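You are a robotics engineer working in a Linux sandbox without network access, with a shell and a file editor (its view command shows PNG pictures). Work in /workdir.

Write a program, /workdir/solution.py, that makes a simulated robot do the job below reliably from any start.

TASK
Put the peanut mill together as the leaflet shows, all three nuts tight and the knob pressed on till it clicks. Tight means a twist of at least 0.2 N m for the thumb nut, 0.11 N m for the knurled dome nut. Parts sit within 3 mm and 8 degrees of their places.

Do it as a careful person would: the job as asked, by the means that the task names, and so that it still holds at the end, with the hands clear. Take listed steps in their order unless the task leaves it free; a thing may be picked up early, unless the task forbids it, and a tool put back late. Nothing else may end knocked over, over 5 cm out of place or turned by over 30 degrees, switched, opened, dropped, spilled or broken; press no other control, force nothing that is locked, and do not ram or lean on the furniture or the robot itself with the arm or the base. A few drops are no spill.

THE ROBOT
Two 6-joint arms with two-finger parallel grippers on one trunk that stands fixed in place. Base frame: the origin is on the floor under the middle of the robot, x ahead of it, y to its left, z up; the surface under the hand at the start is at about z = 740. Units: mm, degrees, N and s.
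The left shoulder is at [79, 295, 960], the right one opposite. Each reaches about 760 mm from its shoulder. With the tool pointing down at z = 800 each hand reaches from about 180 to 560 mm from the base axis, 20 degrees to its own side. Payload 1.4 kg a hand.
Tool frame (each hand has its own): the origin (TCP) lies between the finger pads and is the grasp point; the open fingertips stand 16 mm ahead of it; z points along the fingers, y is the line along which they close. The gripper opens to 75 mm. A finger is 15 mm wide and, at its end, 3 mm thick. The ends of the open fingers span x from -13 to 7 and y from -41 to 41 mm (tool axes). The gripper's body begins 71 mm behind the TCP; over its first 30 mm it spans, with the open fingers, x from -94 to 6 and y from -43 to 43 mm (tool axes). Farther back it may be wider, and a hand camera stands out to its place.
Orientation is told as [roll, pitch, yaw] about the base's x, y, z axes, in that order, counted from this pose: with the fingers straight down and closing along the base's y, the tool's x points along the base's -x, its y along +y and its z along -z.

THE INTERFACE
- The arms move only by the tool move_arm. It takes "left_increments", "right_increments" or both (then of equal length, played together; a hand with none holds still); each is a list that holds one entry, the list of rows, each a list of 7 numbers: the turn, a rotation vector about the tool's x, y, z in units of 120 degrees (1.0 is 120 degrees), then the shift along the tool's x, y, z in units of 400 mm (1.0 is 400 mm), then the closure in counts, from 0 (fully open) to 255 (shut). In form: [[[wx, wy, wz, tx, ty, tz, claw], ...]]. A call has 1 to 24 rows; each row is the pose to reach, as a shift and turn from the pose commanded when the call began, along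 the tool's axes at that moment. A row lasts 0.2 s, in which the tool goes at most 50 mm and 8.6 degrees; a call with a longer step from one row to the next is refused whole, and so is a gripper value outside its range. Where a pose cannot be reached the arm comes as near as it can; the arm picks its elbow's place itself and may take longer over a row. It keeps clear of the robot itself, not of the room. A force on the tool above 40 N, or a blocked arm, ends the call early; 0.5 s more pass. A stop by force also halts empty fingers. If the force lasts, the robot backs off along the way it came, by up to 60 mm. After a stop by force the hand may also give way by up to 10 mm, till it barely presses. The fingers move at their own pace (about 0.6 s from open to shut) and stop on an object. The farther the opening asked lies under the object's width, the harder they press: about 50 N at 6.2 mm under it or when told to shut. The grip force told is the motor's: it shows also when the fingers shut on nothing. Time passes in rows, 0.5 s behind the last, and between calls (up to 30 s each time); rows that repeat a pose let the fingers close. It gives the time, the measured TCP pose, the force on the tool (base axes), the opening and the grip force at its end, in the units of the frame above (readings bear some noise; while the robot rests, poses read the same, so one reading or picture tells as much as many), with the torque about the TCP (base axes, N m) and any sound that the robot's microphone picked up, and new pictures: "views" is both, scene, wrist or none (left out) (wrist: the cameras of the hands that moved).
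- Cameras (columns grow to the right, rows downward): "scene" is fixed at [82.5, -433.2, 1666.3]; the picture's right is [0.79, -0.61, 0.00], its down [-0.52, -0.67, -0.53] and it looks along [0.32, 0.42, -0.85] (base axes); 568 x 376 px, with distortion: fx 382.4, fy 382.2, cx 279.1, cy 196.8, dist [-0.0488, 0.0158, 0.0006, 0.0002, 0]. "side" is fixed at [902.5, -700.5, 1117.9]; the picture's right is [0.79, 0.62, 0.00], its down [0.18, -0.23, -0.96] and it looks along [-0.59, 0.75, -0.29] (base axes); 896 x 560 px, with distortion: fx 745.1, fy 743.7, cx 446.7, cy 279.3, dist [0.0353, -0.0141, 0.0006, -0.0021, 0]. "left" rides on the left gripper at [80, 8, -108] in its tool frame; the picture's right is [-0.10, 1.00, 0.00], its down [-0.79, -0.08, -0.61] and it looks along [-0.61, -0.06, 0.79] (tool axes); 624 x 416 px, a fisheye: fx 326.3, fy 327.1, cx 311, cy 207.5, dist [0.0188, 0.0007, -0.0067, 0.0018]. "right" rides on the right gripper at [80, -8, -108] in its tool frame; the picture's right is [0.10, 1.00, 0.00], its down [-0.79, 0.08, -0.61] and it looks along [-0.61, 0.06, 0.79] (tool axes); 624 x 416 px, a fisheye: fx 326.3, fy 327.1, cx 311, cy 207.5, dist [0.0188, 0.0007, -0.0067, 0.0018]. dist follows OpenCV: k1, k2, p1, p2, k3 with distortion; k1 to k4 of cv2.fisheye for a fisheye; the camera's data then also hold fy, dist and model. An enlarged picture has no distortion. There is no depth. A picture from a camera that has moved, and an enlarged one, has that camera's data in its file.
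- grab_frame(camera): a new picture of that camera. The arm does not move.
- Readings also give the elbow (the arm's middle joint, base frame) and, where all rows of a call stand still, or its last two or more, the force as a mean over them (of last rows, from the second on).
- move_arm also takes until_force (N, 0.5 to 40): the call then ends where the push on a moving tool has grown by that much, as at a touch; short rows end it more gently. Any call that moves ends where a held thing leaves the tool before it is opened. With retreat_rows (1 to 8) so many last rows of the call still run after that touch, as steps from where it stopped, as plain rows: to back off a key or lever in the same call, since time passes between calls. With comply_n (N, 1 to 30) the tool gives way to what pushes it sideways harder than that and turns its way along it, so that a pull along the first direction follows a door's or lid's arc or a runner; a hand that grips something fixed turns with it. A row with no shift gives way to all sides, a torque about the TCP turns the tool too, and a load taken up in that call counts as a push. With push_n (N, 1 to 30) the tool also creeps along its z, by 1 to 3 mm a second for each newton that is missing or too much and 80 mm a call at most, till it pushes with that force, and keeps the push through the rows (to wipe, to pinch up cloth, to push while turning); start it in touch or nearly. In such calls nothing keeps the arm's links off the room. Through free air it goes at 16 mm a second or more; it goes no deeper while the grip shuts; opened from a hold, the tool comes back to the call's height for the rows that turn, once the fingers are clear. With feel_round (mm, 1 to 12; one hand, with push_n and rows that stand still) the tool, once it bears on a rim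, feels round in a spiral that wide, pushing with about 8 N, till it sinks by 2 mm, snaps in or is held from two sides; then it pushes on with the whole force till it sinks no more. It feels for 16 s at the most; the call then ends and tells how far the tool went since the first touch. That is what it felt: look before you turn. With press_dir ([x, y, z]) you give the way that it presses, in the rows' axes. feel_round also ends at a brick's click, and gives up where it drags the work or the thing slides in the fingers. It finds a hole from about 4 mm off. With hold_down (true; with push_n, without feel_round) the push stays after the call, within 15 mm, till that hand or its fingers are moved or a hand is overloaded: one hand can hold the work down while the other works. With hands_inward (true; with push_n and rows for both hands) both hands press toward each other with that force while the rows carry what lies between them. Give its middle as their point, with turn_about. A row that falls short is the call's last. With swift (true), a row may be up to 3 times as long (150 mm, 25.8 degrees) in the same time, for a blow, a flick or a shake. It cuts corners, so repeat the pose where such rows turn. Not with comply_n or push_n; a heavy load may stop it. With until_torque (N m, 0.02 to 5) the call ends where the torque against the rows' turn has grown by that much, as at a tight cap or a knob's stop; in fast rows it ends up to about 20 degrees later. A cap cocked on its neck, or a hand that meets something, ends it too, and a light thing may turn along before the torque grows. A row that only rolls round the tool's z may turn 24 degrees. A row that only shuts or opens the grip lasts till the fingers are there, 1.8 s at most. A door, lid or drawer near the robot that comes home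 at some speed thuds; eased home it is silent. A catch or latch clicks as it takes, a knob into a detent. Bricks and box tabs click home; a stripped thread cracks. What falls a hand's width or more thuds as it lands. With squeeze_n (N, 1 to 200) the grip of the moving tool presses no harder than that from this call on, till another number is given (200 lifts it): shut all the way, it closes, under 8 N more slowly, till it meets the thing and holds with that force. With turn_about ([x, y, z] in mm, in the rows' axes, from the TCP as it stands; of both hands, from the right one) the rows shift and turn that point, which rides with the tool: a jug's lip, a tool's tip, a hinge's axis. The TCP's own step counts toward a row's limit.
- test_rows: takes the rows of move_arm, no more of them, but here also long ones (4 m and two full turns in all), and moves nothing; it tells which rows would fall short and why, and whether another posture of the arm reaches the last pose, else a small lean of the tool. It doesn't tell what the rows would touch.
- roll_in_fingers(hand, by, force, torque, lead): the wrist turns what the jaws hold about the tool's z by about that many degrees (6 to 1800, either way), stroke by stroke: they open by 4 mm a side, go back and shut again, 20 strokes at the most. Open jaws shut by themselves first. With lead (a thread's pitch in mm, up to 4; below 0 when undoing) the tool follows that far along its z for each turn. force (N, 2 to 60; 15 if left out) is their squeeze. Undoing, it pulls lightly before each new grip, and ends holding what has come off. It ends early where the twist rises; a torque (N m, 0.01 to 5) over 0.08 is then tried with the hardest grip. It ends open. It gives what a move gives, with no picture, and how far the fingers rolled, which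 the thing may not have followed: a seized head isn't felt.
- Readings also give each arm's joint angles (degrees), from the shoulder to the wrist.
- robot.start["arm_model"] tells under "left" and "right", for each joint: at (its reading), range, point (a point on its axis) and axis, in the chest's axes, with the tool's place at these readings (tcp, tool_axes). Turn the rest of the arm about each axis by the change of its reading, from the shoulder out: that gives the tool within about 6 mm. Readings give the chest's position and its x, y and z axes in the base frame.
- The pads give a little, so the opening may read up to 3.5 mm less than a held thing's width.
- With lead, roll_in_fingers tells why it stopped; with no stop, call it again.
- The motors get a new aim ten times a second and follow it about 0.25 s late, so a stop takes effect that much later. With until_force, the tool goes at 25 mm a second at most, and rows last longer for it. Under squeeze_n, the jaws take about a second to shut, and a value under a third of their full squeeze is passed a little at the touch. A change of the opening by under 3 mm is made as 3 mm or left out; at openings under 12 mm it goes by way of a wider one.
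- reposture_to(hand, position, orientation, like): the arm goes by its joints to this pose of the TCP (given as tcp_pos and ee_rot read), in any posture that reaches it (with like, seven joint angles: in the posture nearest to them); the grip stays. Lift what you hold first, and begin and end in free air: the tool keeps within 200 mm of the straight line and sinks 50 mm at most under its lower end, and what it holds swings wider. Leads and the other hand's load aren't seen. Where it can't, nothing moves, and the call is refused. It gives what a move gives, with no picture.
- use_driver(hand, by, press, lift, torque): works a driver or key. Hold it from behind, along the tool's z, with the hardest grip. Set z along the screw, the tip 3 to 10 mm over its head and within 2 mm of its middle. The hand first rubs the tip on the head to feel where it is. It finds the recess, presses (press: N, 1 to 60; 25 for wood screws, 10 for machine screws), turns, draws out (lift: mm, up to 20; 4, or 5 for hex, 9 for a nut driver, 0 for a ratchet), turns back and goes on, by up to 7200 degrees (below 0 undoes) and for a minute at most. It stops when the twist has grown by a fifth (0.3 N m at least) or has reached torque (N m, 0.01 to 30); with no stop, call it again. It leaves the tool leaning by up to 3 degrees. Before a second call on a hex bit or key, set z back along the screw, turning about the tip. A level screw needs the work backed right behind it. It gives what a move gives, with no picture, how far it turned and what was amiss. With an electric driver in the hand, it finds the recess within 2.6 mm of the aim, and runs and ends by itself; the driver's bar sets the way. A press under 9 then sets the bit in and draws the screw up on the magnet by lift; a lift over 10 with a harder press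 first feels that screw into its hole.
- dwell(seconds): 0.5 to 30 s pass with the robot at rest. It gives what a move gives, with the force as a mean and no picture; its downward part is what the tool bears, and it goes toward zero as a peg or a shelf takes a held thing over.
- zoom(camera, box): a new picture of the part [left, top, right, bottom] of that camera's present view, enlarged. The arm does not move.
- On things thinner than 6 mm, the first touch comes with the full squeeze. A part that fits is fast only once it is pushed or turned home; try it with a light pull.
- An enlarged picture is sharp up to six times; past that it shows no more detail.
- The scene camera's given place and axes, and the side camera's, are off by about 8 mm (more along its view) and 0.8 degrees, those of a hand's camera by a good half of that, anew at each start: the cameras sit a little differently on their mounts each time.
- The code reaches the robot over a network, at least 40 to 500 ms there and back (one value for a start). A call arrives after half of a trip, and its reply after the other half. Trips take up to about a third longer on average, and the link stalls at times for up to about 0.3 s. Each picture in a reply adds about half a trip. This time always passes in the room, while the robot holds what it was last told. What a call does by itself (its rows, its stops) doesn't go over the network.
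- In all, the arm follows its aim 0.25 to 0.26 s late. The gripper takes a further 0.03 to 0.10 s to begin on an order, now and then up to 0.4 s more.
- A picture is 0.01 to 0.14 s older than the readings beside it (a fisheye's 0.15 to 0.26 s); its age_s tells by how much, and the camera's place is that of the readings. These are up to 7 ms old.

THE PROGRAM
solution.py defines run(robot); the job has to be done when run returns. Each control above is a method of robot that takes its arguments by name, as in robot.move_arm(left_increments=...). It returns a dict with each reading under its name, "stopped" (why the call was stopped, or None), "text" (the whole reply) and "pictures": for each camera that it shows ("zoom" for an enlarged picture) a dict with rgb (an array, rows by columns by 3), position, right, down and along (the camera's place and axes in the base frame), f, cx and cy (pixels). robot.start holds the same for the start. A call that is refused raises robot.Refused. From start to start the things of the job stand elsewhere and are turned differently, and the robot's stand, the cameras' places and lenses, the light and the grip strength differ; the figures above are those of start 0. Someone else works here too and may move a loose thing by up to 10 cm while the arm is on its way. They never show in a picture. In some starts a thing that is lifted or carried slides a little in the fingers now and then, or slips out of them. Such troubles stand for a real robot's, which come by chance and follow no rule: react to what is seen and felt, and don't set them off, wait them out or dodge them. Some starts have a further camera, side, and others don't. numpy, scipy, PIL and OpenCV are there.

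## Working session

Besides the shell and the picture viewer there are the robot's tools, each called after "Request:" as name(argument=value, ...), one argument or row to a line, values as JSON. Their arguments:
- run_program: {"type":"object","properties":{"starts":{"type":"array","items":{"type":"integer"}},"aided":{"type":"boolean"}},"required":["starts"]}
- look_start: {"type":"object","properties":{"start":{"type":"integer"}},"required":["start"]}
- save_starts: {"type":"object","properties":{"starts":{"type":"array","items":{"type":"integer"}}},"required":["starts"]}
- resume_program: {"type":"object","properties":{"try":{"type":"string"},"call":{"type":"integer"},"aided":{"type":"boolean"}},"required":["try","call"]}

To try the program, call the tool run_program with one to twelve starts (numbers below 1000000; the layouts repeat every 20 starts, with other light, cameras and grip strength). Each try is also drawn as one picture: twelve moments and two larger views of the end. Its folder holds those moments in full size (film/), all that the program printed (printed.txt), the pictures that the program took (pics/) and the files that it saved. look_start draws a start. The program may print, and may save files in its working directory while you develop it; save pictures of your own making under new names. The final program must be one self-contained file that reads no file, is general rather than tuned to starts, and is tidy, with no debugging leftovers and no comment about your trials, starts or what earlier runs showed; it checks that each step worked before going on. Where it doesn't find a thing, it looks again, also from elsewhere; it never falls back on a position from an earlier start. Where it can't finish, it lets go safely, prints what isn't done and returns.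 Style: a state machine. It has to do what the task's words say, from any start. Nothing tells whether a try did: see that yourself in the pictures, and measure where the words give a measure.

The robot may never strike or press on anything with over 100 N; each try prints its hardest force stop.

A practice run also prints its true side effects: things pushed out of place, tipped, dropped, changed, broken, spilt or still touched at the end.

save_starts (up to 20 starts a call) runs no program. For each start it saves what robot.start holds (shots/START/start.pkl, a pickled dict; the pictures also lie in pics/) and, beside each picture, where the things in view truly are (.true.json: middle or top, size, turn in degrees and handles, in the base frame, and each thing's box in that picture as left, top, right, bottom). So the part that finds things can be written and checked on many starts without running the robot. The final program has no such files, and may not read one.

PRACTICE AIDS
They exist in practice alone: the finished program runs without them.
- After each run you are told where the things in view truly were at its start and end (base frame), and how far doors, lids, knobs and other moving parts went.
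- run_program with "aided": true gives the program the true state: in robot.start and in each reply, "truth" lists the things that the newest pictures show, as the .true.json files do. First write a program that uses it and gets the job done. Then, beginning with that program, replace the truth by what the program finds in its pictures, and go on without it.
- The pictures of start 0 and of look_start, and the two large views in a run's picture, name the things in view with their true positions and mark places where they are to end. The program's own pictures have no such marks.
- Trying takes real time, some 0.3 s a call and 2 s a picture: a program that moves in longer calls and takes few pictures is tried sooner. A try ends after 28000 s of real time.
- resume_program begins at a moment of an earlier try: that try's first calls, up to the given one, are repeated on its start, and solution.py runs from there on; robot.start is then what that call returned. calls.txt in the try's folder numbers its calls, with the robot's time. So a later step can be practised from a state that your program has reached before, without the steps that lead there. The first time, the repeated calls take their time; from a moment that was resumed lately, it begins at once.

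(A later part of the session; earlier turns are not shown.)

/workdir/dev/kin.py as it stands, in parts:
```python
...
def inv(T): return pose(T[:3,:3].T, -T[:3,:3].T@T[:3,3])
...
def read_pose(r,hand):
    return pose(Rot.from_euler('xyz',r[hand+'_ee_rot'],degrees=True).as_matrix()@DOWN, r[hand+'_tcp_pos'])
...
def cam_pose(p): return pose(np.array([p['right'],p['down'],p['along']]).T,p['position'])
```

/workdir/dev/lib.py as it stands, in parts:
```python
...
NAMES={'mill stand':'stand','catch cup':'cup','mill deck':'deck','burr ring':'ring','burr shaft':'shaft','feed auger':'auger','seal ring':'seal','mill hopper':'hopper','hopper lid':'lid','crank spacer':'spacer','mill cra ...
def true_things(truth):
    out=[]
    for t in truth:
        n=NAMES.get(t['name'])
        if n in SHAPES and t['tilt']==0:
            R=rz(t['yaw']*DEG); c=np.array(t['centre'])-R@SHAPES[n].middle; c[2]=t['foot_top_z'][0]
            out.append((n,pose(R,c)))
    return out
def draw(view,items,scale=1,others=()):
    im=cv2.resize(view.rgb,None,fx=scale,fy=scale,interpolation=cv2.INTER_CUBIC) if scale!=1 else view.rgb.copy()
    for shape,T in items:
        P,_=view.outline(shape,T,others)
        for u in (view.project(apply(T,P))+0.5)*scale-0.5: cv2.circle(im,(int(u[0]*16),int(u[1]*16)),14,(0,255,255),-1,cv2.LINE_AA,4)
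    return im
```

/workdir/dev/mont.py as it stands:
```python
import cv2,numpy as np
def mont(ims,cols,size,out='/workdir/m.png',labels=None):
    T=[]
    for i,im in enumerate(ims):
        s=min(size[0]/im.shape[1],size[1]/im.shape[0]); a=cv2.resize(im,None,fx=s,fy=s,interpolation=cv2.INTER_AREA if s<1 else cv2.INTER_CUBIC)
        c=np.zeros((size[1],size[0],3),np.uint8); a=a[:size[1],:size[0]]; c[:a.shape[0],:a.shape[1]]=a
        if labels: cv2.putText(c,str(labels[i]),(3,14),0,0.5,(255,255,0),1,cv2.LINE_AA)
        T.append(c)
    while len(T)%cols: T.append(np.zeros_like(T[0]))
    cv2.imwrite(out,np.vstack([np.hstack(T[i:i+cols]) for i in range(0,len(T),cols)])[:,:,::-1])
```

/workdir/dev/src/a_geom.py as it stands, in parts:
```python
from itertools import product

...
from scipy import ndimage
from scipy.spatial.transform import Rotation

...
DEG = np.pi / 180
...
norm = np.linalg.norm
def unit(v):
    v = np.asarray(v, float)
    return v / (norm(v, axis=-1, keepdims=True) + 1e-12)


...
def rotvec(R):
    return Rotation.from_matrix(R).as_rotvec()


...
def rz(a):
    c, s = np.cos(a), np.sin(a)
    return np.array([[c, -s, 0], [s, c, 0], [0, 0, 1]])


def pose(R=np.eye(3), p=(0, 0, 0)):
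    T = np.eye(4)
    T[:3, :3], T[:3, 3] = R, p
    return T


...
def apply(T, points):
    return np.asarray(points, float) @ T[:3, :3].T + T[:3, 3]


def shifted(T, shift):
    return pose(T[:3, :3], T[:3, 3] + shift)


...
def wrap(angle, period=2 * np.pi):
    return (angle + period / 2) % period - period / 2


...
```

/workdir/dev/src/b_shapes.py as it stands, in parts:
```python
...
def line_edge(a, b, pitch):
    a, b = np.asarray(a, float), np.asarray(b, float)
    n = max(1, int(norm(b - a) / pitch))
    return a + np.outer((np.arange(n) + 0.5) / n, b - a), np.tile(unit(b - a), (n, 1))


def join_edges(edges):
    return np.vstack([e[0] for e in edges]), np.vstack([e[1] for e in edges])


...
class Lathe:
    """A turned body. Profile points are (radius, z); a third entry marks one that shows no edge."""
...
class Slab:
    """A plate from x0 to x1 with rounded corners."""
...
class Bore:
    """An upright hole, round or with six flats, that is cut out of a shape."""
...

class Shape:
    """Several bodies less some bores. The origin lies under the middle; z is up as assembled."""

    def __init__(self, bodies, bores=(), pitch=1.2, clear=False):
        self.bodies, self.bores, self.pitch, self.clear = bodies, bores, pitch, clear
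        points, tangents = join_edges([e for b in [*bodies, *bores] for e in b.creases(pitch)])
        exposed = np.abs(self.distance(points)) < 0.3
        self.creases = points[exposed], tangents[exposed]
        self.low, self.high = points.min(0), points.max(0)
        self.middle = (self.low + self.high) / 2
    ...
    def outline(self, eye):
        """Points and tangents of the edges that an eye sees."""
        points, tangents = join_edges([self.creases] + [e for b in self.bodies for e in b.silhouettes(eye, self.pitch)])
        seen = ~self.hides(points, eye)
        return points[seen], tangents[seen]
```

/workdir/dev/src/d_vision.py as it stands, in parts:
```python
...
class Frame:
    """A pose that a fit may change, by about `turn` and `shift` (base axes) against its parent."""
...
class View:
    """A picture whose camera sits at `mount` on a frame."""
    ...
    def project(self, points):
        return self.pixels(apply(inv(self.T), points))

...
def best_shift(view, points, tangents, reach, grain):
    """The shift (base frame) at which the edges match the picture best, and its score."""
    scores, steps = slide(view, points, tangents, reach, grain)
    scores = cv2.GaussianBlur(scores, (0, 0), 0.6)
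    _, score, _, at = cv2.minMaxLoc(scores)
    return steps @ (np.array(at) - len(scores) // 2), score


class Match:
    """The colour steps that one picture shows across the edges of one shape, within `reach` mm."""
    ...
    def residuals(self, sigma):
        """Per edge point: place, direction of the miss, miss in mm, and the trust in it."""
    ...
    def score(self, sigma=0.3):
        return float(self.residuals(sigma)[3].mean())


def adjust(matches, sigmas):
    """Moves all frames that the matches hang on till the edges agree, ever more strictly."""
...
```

```bash
cd /workdir/dev; cat > t5.py <<'E'
from lib import *
sets=[]
for s in (5,8,9,12,16,19):
    L=pickle.load(open(f'/workdir/runs/008_start{s}/log.pkl','rb'))
    for h in ('left','right'):
        sets.append((h,[p for p in L if p['kind']=='pic' and p['cam']==h and p['tag']=='fingers']))
# per finger: outer pts (x,w,z)*3, inner pts*3
one=np.array([7,2.4,14, 7,6.8,-11.5, 7,21,-42, -6,-0.2,14, -14,-0.2,6, -44,2,-24],float)
x0=np.r_[one,0.]
def edges(x,g):
    E=[]; K=x[:18].reshape(6,3)
    for s in (-1,1):
        for a,b,n in (((6.6,0.4,15.7),(6.6,1.6,15.7),8),(K[0],K[1],20),(K[1],K[2],30),(K[3],K[4],8),(K[4],K[5],25)):
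            if a[0]<0 and g<20: continue
            a,b=(np.array([p[0],s*(g+p[1]),p[2]]) for p in (a,b)); E.append(line_edge(a,b,norm(b-a)/(n+.5)))
    return join_edges(E)
tool=Frame(np.eye(4)); cams=[]; V=[]
for h,P in sets:
    F=Frame(inv(kin.read_pose(P[0]['r'],h))@kin.cam_pose(P[0]),0.3*DEG,6); F.T0=F.T.copy(); cams.append(F)
    vs=[(View(p,F),p['r'][h+'_opening']/2) for p in P]; V.append(vs)
    v,g=vs[0]; Pp,tt=edges(x0,g); sc,d=max(((sc,d+F.T[:3,2]*k) for k in range(-24,25,2) for d,sc in [best_shift(v,Pp+F.T[:3,2]*k,tt,12,0.5)]),key=lambda a:a[0]); F.T=shifted(F.T,-d); F.pivot=F.T[:3,3].copy(); F.moved[3:]=-d
x=x0.copy()
for it,(reach,sg) in enumerate([(3,1.5),(2,.8),(1.5,.5),(1.5,.5),(1,.3),(1,.3),(1,.2),(1,.15),(1,.15),(1,.15)]):
    A=[]
    for vs in V:
        M=[Match(v,tool,*edges(x,g),reach,weight=3) for v,g in vs]; adjust(M,[sg]*3); A+=[(m,g) for m,(v,g) in zip(M,vs)]
    J=[];r=[]
    for m,g in A:
        W,N,miss,tr=m.residuals(sg); F=m.view.frame; k=cams.index(F); C=np.zeros((len(W),6*len(cams))); C[:,6*k:6*k+6]=-np.c_[np.cross(W-F.pivot,N),N]
        J.append(np.c_[np.array([((edges(x+e*0.01,g)[0]-W)*N).sum(1)/0.01 for e in np.eye(len(x))]).T,C]*tr[:,None]/0.3); r.append(miss*tr/0.3)
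    J=np.vstack(J); r=np.concatenate(r); pr=1/np.r_[[3.]*len(x),np.concatenate([F.sigma for F in cams])]**2
    x=x+np.linalg.solve(J.T@J+np.diag(pr),J.T@r-pr*np.r_[x-x0,np.concatenate([F.moved for F in cams])])[:len(x)]
print(x[:18].reshape(6,3).tolist())
for (h,P),F,vs in zip(sets,cams,V): print(h,(F.T[:3,3]-F.T0[:3,3])@F.T[:3,:3],rotvec(F.T[:3,:3]@F.T0[:3,:3].T)/DEG,[round(m.score(0.15),2) for m,g in A if m.view.frame is F],[g*2 for v,g in vs])
ims=[]
for v,g in V[0][::2]+V[3][1:2]:
    im=(255*(v.rgb/255)**0.5).astype(np.uint8)
    for u in v.project(edges(x,g)[0]): cv2.circle(im,(int(u[0]*16),int(u[1]*16)),14,(0,255,255),-1,cv2.LINE_AA,4)
    ims.append(im)
mont(ims[:3],3,(624,350))
E
python3 t5.py
```

```text
[[6.870490209754402, 3.048874800811276, 14.11852914018261], [7.064958349021499, 7.589832678546119, -11.83285210155797], [7.119857056059936, 20.310941121525428, -42.288067835602185], [-5.655123463096983, 0.051975785939980874, 13.685053270943778], [-16.34604834114546, 0.05942841117114941, 1.9855475364718735], [-41.89035079733876, 1.8087661496296463, -25.945796359591125]]
left [-1.88  0.55 12.5 ] [-0.13 -0.42  0.26] [0.69, 0.83, 0.84, 0.86] [75.0, 51.0, 28.1, 7.9]
right [ 2.26 -3.84 -2.3 ] [ 0.1   0.04 -0.06] [0.76, 0.86, 0.85, 0.86] [75.0, 51.0, 28.1, 7.9]
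left [ 3.07 -2.08  1.5 ] [-0.19 -0.01 -0.09] [0.75, 0.86, 0.86, 0.86] [75.0, 51.0, 28.0, 8.0]
right [3.65 0.41 6.49] [-0.34  0.44  0.17] [0.71, 0.83, 0.86, 0.86] [75.0, 51.0, 28.0, 8.0]
left [-1.49 -2.15 -3.44] [-0.31  0.14  0.3 ] [0.79, 0.86, 0.86, 0.86] [75.0, 51.0, 27.9, 8.1]
right [ 1.82  1.97 -3.31] [0.02 0.12 0.21] [0.78, 0.86, 0.86, 0.86] [75.0, 51.0, 27.9, 8.1]
left [ 2.35 -0.36  4.43] [-0.11 -0.17 -0.35] [0.74, 0.86, 0.86, 0.86] [75.0, 51.0, 28.0, 8.0]
right [-2.79 -6.68  3.05] [0.08 0.22 0.06] [0.74, 0.85, 0.86, 0.86] [75.0, 51.0, 28.0, 8.0]
left [ -1.02   0.81 -11.69] [-0.23 -0.02  0.5 ] [0.82, 0.86, 0.83, 0.86] [74.9, 51.1, 28.1, 7.9]
right [ -0.98   1.96 -10.16] [-0.15 -0.26 -0.06] [0.8, 0.85, 0.85, 0.85] [74.9, 51.1, 28.1, 7.9]
left [-3.18 -4.96  1.26] [ 0.31 -0.1  -0.05] [0.75, 0.85, 0.83, 0.86] [75.0, 51.0, 28.0, 8.0]
right [ 1.31 -1.18 12.95] [-0.23  0.1   0.56] [0.68, 0.81, 0.86, 0.85] [75.0, 51.0, 28.0, 8.0]
```

View /workdir/m.png

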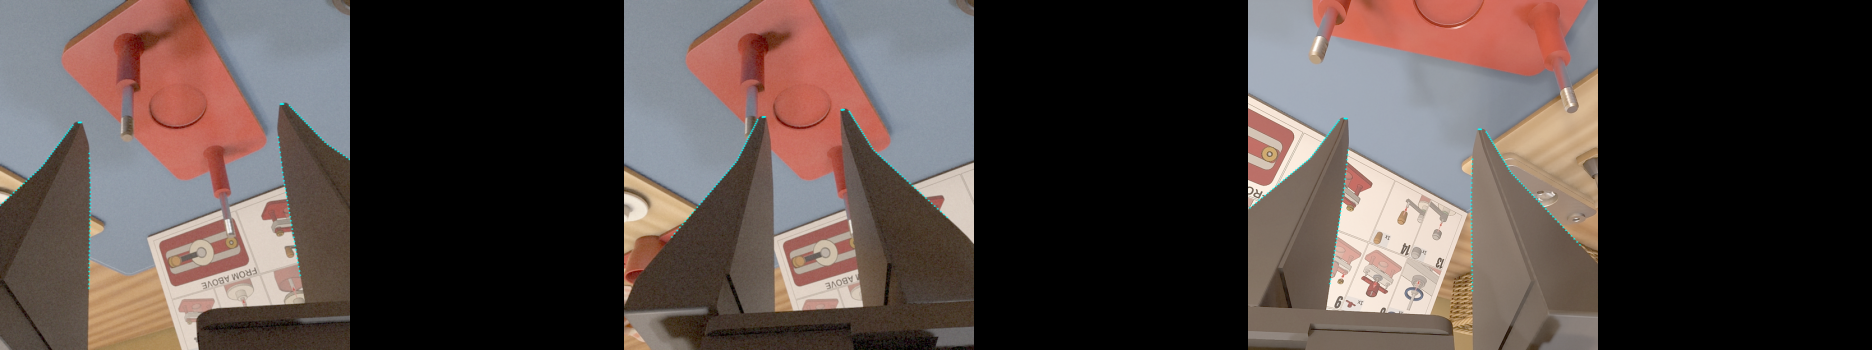

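```bash
cd /workdir/dev; python3 - <<'E'
s=open('src/b_shapes.py').read()
s=s.replace('''class Shape:
''','''class Coil:
    """A round bead that winds about the z axis."""

    def __init__(self, radius, bead, lead, z0, z1):
        self.radius, self.bead, self.lead, self.z = radius, bead, lead, (z0, z1)
        z = np.linspace(z0, z1, 170)
        a = (z - (z0 + z1) / 2) / lead * 2 * np.pi
        self.spine = np.c_[radius * np.cos(a), radius * np.sin(a), z]
        self.tangents = unit(np.gradient(self.spine, axis=0))

    def distance(self, P):
        phase = sum(self.z) / 2 + np.arctan2(P[..., 1], P[..., 0]) * self.lead / (2 * np.pi)
        nearest = np.clip(P[..., 2] - wrap(P[..., 2] - phase, self.lead), *self.z)
        return np.hypot(np.hypot(P[..., 0], P[..., 1]) - self.radius, P[..., 2] - nearest) - self.bead

    def creases(self, pitch):
        return []

    def silhouettes(self, eye, pitch):
        out = unit(np.cross(self.tangents, eye - self.spine)) * self.bead
        return [(self.spine + side * out, self.tangents) for side in (-1, 1)]


class Hull:
    """A convex body."""

    def __init__(self, corners):
        self.corners = np.array(corners, float)
        self.planes = np.unique(ConvexHull(self.corners).equations.round(5), axis=0)

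    def distance(self, P):
        return (P @ self.planes[:, :3].T + self.planes[:, 3]).max(-1)

    def creases(self, pitch):
        return [(self.corners, self.corners)]


class Shape:
''')
open('src/b_shapes.py','w').write(s)
s=open('src/a_geom.py').read()
s=s.replace("from itertools","from functools import lru_cache\nfrom itertools").replace("from scipy.spatial.transform","from scipy.spatial import ConvexHull\nfrom scipy.spatial.transform")
open('src/a_geom.py','w').write(s)
E
cat > src/c_hand.py <<'E'
# ----------------------------------------------------------------------------
# The gripper, in tool axes.
# ----------------------------------------------------------------------------

# Sections through a finger: z, back edge x, and the inner and outer face's distance from the pad.
FINGER = [(16, -3.5, 0, 2.7), (2, -17, 0, 5.2), (-12, -31, 0.9, 7.6), (-32, -51, 2.2, 16), (-50, -98, 3, 25), (-66, -98, 3, 34)]
# Edges of a finger that its camera sees: two points (x, distance from the pad, z) and the number of samples.
FINGER_EDGES = [((6.6, 0.6, 15.7), (6.6, 1.9, 15.7), 10), ((6.87, 3.05, 14.12), (7.06, 7.59, -11.83), 20),
                ((7.06, 7.59, -11.83), (7.12, 20.31, -42.29), 30), ((-5.66, 0.05, 13.69), (-16.35, 0.06, 1.99), 8),
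                ((-16.35, 0.06, 1.99), (-41.89, 1.81, -25.95), 25)]


def finger_edges(opening):
    edges = []
    for side, (a, b, count) in product((-1, 1), FINGER_EDGES[:5 if opening > 40 else 3]):
        a, b = (np.array([x, side * (opening / 2 + w), z]) for x, w, z in (a, b))
        edges.append(line_edge(a, b, norm(b - a) / (count + 0.5)))
    return join_edges(edges)


@lru_cache(None)
def gripper_shape(opening):
    def section(side, z, back, inner, outer):
        return [(x, side * (opening / 2 + w), z) for x in (back, 7) for w in (inner, outer)]

    hulls = [Hull(section(side, *FINGER[a]) + section(side, *FINGER[b]))
             for side in (-1, 1) for a, b in ((0, 2), (2, 3), (3, 5))]
    hulls.append(Hull(list(product((-101, 8), (-50, 50), (-88, -60)))))
    hulls.append(Hull(list(product((-73, -15), (-29, 29), (-230, -88)))))
    return Shape(hulls)
E
cat > dims.py <<'E'
from lib import *
SOFT=None
def post(p): return [(0,p['h']),(11,p['h'],SOFT),(p['r'],p['h']+5,SOFT),(p['r'],p['s']),(p['r2'],p['s'],SOFT),(p['r2'],p['t']-0.8,SOFT),(p['r2']-0.8,p['t']),(0,p['t'])]
DEF={
'stand':(dict(h=14,c=16,X=75,r=8,s=68,r2=4,t=116,br=27,bz=10),lambda p:Shape([Slab(-100,100,110,p['c'],0,p['h']),Lathe(post(p),-p['X']),Lathe(post(p),p['X'])],[Bore(0,p['br'],p['bz'],p['h'])],2.0)),
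'cup':(dict(r=26,ri=24,h=54),lambda p:Shape([Lathe([(0,0),(p['r'],0),(p['r'],p['h']),(p['ri'],p['h']),(p['ri'],2,SOFT),(0,2)])],pitch=2.0,clear=True)),
'deck':(dict(c=16,h=20,X=75,rb=11,hb=24,br=21,bz=10,hr=5,L=90,W=56),lambda p:Shape([Slab(-p['L'],p['L'],p['W'],p['c'],0,p['h'])]+[Lathe([(0,p['h']),(p['rb'],p['h'],SOFT),(p['rb'],p['hb']),(0,p['hb'])],x) for x in (-p['X'],p['X'])],[Bore(0,p['br'],p['bz'],p['h']),Bore(-p['X'],p['hr'],0,p['hb']),Bore(p['X'],p['hr'],0,p['hb'])],2.0)),
'ring':(dict(r=20,z=19,r1=19,r2=15,r0=14),lambda p:Shape([Lathe([(p['r0'],0),(p['r'],0.5),(p['r'],p['z']),(p['r1'],20),(p['r2'],20),(14,19,SOFT)])])),
'shaft':(dict(r=12,z=10,z1=14,r1=5,z2=30,rs=4,rt=3),lambda p:Shape([Lathe([(0,10),(p['r'],p['z']),(p['r'],p['z1'],SOFT),(p['r1'],p['z2'],SOFT),(p['rs'],p['z2'],SOFT),(p['rs'],109),(p['rt'],109,SOFT),(p['rt'],121),(0,121)])])),
'seal':(dict(ri=21,r=27,h=4),lambda p:Shape([Lathe([(p['ri'],0),(p['r'],0),(p['r'],p['h']),(p['ri'],p['h'])])],pitch=1.6)),
'hopper':(dict(r0=26,r=30.5,z=20,ri=28,W=24,c=6,h=6,hr=5,X=75,H=51,L=89),lambda p:Shape([Lathe([(21,0),(p['r0'],0),(p['r'],p['z'],SOFT),(p['r'],p['H']),(p['ri'],p['H']),(28,20,SOFT)]),Slab(22,p['L'],p['W'],p['c'],0,p['h']),Slab(-p['L'],-22,p['W'],p['c'],0,p['h'])],[Bore(-p['X'],p['hr'],0,p['h']),Bore(p['X'],p['hr'],0,p['h'])],2.0)),
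'lid':(dict(r0=27,z0=5,r=30,z1=9,rb=10,hr=4.5),lambda p:Shape([Lathe([(4.5,0),(p['r0'],0),(p['r0'],p['z0'],SOFT),(p['r'],p['z0']),(p['r'],p['z1']),(p['rb'],p['z1']),(p['rb'],24),(p['hr'],24)])],pitch=1.6)),
'spacer':(dict(r=10,hr=4.5,h=5),lambda p:Shape([Lathe([(4.5,0),(p['r'],0),(p['r'],p['h']),(p['hr'],p['h'])])],pitch=0.8)),
'nut':(dict(r0=8,z0=4,r=13.5,z1=14,r1=12.5,hr=4.5),lambda p:Shape([Lathe([(4,0),(p['r0'],0),(p['r0'],p['z0'],SOFT),(p['r'],p['z0']),(p['r'],p['z1']),(p['r1'],15),(p['hr'],15)])],pitch=1.0)),
'dome':(dict(r=12,z1=12,r1=8.5,h=18),lambda p:Shape([Lathe([(0,12),(3.5,12,SOFT),(3.5,0),(p['r'],0),(p['r'],p['z1']),(p['r1'],p['h']),(0,p['h'])])],pitch=1.0)),
'knob':(dict(r0=10,r=13.5,z1=28,r1=10.5,h=37),lambda p:Shape([Lathe([(0,15),(3.5,15,SOFT),(3.5,0),(p['r0'],0),(p['r'],p['z1']),(p['r1'],p['h']),(0,p['h'])])],pitch=1.0)),
'crank':(dict(r=11.5,h=12,L=76.5,W=13,t=6,X=70,rp=3.5,hp=23,hr=4.5),lambda p:Shape([Lathe([(0,0),(p['r'],0),(p['r'],p['h']),(0,p['h'])]),Slab(6,p['L'],p['W'],0.5,0,p['t']),Lathe([(0,5),(p['rp'],5,SOFT),(p['rp'],p['hp']),(0,p['hp'])],p['X'])],[Bore(0,p['hr'],0,p['h'],True)],1.0)),
'auger':(dict(r=7,hr=4.5,R=8.2,b=2.1,lead=6,z0=3),lambda p:Shape([Lathe([(p['hr'],0),(p['r'],0),(p['r'],30),(p['hr'],30)]),Coil(p['R'],p['b'],p['lead'],p['z0'],30-p['z0'])],pitch=0.8)),
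'board':(dict(c=12,h=9,z0=0),lambda p:Shape([Slab(-110,110,280,p['c'],p['z0'],p['h'])],pitch=4.0)),
}
E
cat > t6.py <<'E'
from dims import *
import json
SH={n:f(p) for n,(p,f) in DEF.items()}; SHAPES.update(SH)
runs=['005_start13']+[f'008_start{s}' for s in (5,8,9,12,16,19)]
def instances(name):
    out=[]
    for run in runs:
        things,S=pickle.load(open(f'/workdir/runs/{run}/cams.pkl','rb'))
        for s in S:
            p=s['pics'][-1]
            if NAMES.get(p['tag'])!=name or s['score']<0.6: continue
            v=View(p,Frame(s['Ct']))
            for n,T in true_things(s['pics'][0]['truth']):
                if n==name and np.all(abs(v.project(apply(T,SH[n].middle))-312)<230): out.append((v,T,s['Ct']@inv(s['C'])@s['T']))
    return out
def alledges(sh,eye): return join_edges([e for b in [*sh.bodies,*sh.bores] for e in b.creases(sh.pitch)]+[e for b in sh.bodies for e in b.silhouettes(eye,sh.pitch)])
from scipy.spatial import cKDTree
ims=[];lab=[]
for name in sys.argv[2:]:
    p0,fn=DEF[name]; p=dict(p0); I=instances(name)
    if len(I)>24: I=I[::len(I)//24]
    sh=fn(p); Fs=[]
    for v,T,G in I:
        oth=[(gripper_shape(70),G)]
        best=(-1,)
        for a in (np.arange(0,360,30) if name=='auger' else [0]):
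            Ta=T@pose(rz(a*DEG)); P,t=v.outline(sh,Ta,oth); d,sc=best_shift(v,apply(Ta,P),t@Ta[:3,:3].T,5,0.4)
            if sc>best[0]: best=(sc,shifted(Ta,d))
        Fs.append(Frame(best[1],[.2*DEG,.2*DEG,(20 if name=='auger' else 0.5)*DEG],0.8))
    for reach,sg in [(3,1.2),(3,1),(2,.7),(2,.5),(1.5,.35),(1,.25),(1,.2),(1,.2)]:
        sh=fn(p); keys=list(p); pert=[fn({**p,k:p[k]+0.02}) for k in keys]; J=[];r=[]; sc=[]
        for i,((v,T,G),F) in enumerate(zip(I,Fs)):
            P,t=v.outline(sh,F.T,[(gripper_shape(70),G)]); m=Match(v,F,P,t,reach); adjust([m],[sg]*2); sc.append(m.score(0.2))
            W,N,miss,tr=m.residuals(sg); eye=apply(inv(F.T),v.T[:3,3]); Nl=N@F.T[:3,:3]
            cols=[]
            for s2 in pert:
                Q,_=alledges(s2,eye); d,ix=cKDTree(Q).query(P); cols.append(np.clip(((Q[ix]-P)*Nl).sum(1)/0.02,-3,3))
            C=np.zeros((len(W),6*len(I))); C[:,6*i:6*i+6]=np.c_[np.cross(W-F.pivot,N),N]
            J.append(np.c_[np.array(cols).T,C]*tr[:,None]/0.6); r.append(miss*tr/0.6)
        J=np.vstack(J); r=np.concatenate(r); pr=1/np.r_[[2.]*len(keys),np.concatenate([F.sigma for F in Fs])]**2
        dx=np.linalg.solve(J.T@J+np.diag(pr),J.T@r-pr*np.r_[[p[k]-p0[k] for k in keys],np.concatenate([F.moved for F in Fs])])
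        for k,d in zip(keys,dx): p[k]+=d
    print(name,len(I),{k:round(float(x),2) for k,x in p.items()},np.round(np.median(sc),2))
    for i in np.argsort([-v.f/norm(v.T[:3,3]-T[:3,3]) for v,T,G in I])[[0,len(I)//2,len(I)//4][:int(sys.argv[1])]]:
        v=I[i][0]; im=draw(v,[(sh,Fs[i].T)],2); u=v.project(apply(Fs[i].T,sh.creases[0]))*2; a=np.maximum(u.min(0)-35,0).astype(int); b=(u.max(0)+35).astype(int)
        ims.append((255*(im[a[1]:b[1],a[0]:b[0]][::-1,::-1]/255)**0.75).astype(np.uint8))
mont(ims,4,(480,440))
E
for s in 5 8 9; do python3 t1.py 008_start$s >/dev/null; done &
for s in 12 16 19; do python3 t1.py 008_start$s >/dev/null; done; wait; time python3 t6.py 2 ring auger nut dome knob crank
```

```text
ring 7 {'r': 20.04, 'z': 18.8, 'r1': 19.13, 'r2': 14.5, 'r0': 13.85} 0.83
auger 5 {'r': 7.01, 'hr': 4.31, 'R': 7.4, 'b': 2.94, 'lead': 6.5, 'z0': 2.11} 0.84
nut 10 {'r0': 9.13, 'z0': 4.76, 'r': 13.56, 'z1': 13.8, 'r1': 12.59, 'hr': 4.75} 0.82
dome 5 {'r': 12.2, 'z1': 11.16, 'r1': 10.1, 'h': 15.22} 0.83
knob 9 {'r0': 9.98, 'r': 13.65, 'z1': 25.82, 'r1': 11.09, 'h': 34.64} 0.71
crank 8 {'r': 10.75, 'h': 12.16, 'L': 77.09, 'W': 12.04, 't': 4.96, 'X': 68.26, 'rp': 4.0, 'hp': 22.43, 'hr': 3.87} 0.77
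real	0m6.919s
user	0m7.672s
sys	0m1.004s
```

View /workdir/m.png

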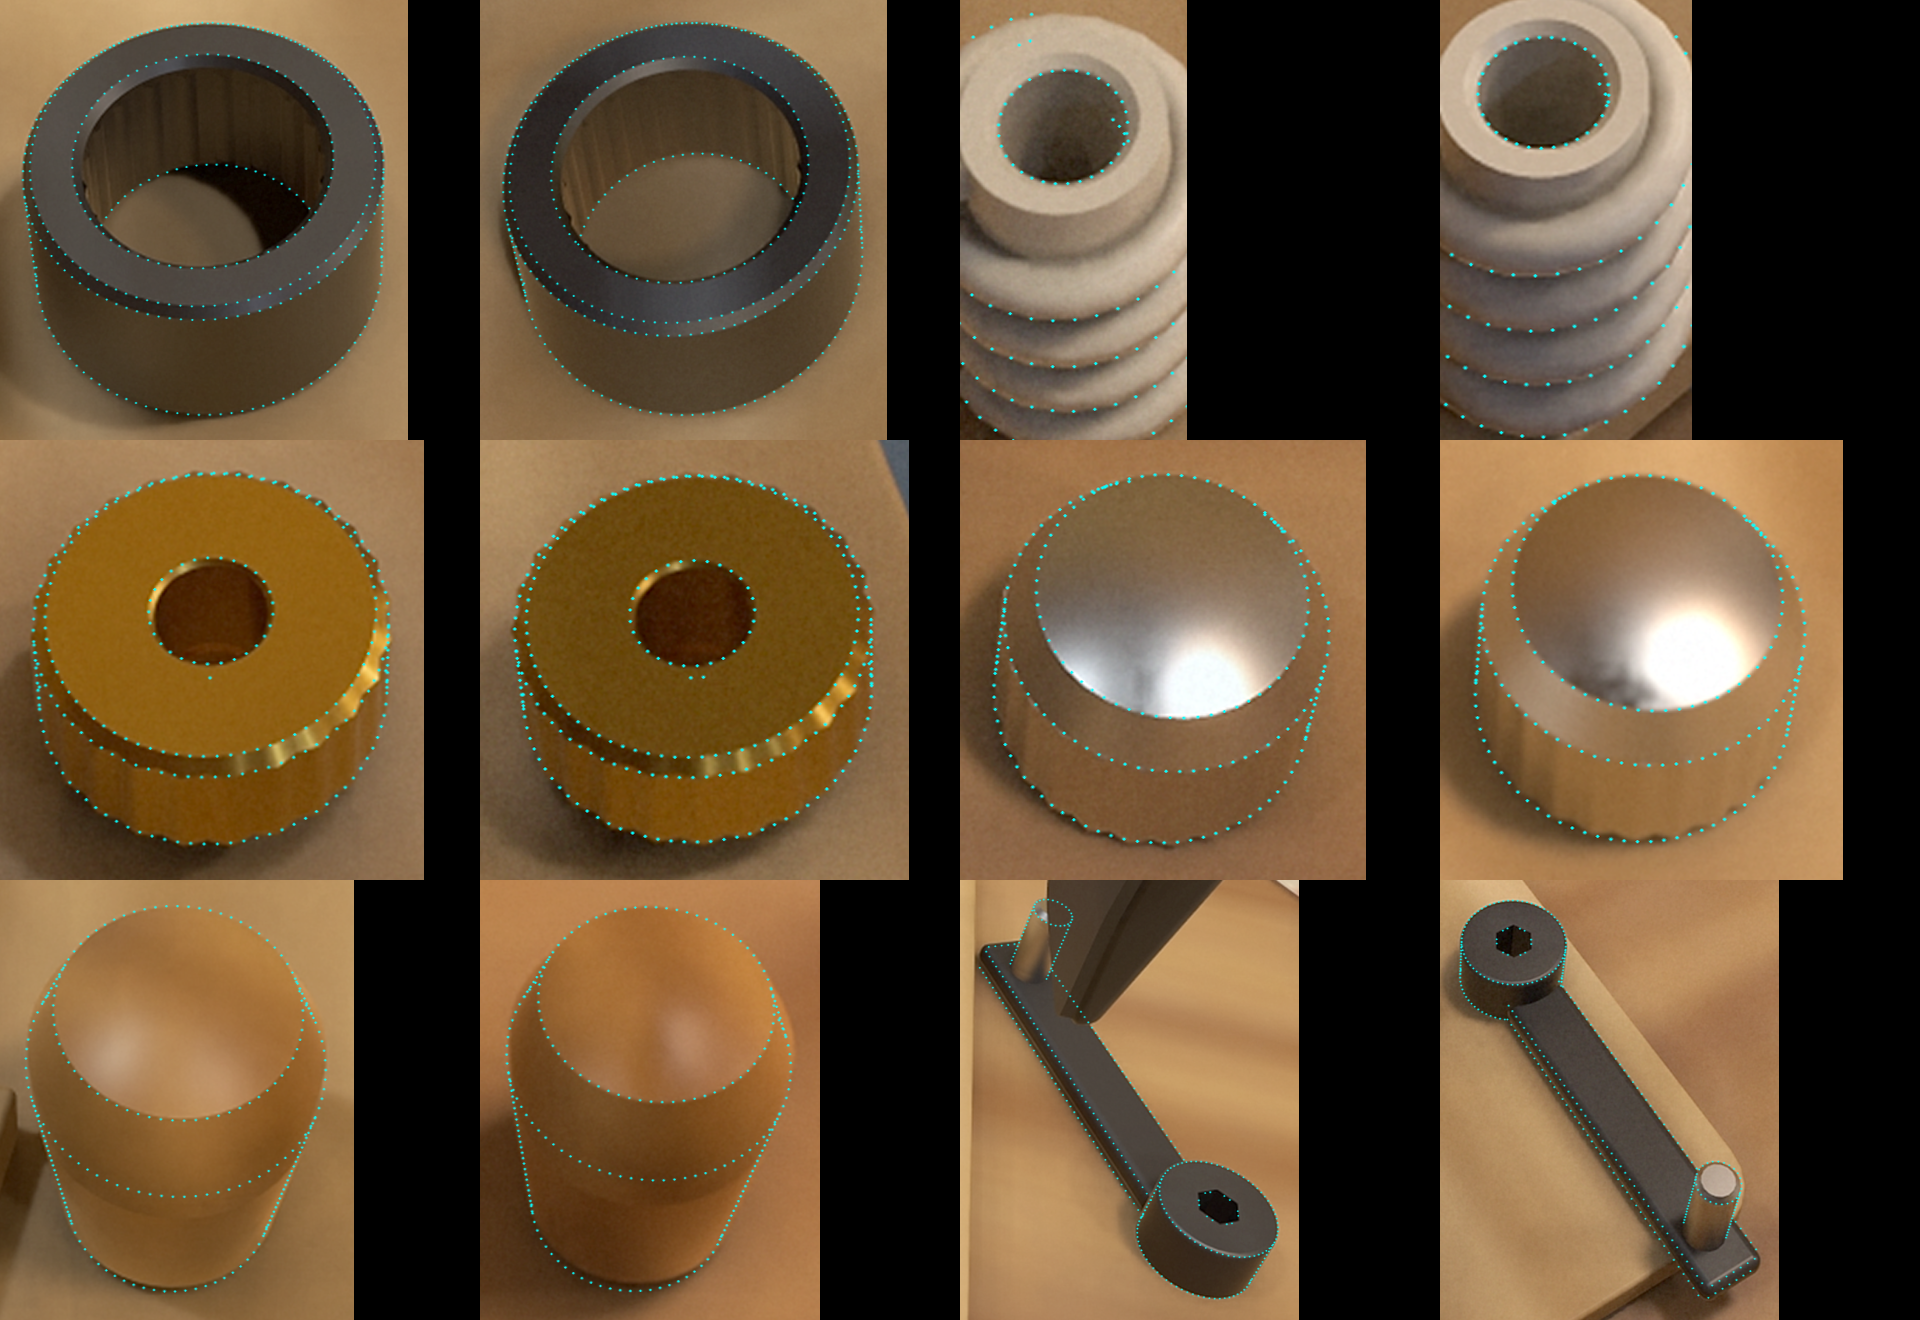

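```bash
cd /workdir && ls -la && ls dev dev/src runs && wc -l dev/*.py dev/src/*.py
```

```text
total 3364
drwxr-xr-x  7 agent agent    4096 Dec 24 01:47 .
drwxr-xr-x 22 root  root     4096 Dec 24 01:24 ..
drwxr-xr-x  4 agent agent    4096 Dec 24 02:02 dev
-rw-r--r--  1 agent agent 2252311 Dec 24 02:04 m.png
-rw-r--r--  1 agent agent 1148651 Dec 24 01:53 m2.png
drwxr-xr-x  2 agent agent    4096 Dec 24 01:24 pics
drwxr-xr-x 19 agent agent    4096 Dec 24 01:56 runs
drwxr-xr-x 22 agent agent    4096 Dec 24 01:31 shots
-rw-r--r--  1 agent agent    1876 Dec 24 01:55 solution.py
drwxr-xr-x  3 agent agent    4096 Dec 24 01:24 start0
-rw-r--r--  1 agent agent     611 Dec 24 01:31 tab.py
dev:
__pycache__
dims.py
exp.py
kin.py
lib.py
mont.py
src
t1.py
t2.py
t3.py
t4.py
t5.py
t6.py

dev/src:
a_geom.py
b_shapes.py
c_hand.py
c_parts.py
d_vision.py

runs:
002_start1
003_start10
004_start13
005_start13
006_start13
007_start0
007_start10
007_start14
007_start2
007_start3
007_start7
008_start12
008_start16
008_start19
008_start5
008_start8
008_start9
   20 dev/dims.py
   59 dev/exp.py
   38 dev/kin.py
   21 dev/lib.py
   10 dev/mont.py
   42 dev/t1.py
   27 dev/t2.py
   12 dev/t3.py
   21 dev/t4.py
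   40 dev/t5.py
   47 dev/t6.py
   98 dev/src/a_geom.py
  192 dev/src/b_shapes.py
   30 dev/src/c_hand.py
   18 dev/src/c_parts.py
  196 dev/src/d_vision.py
  871 total
```

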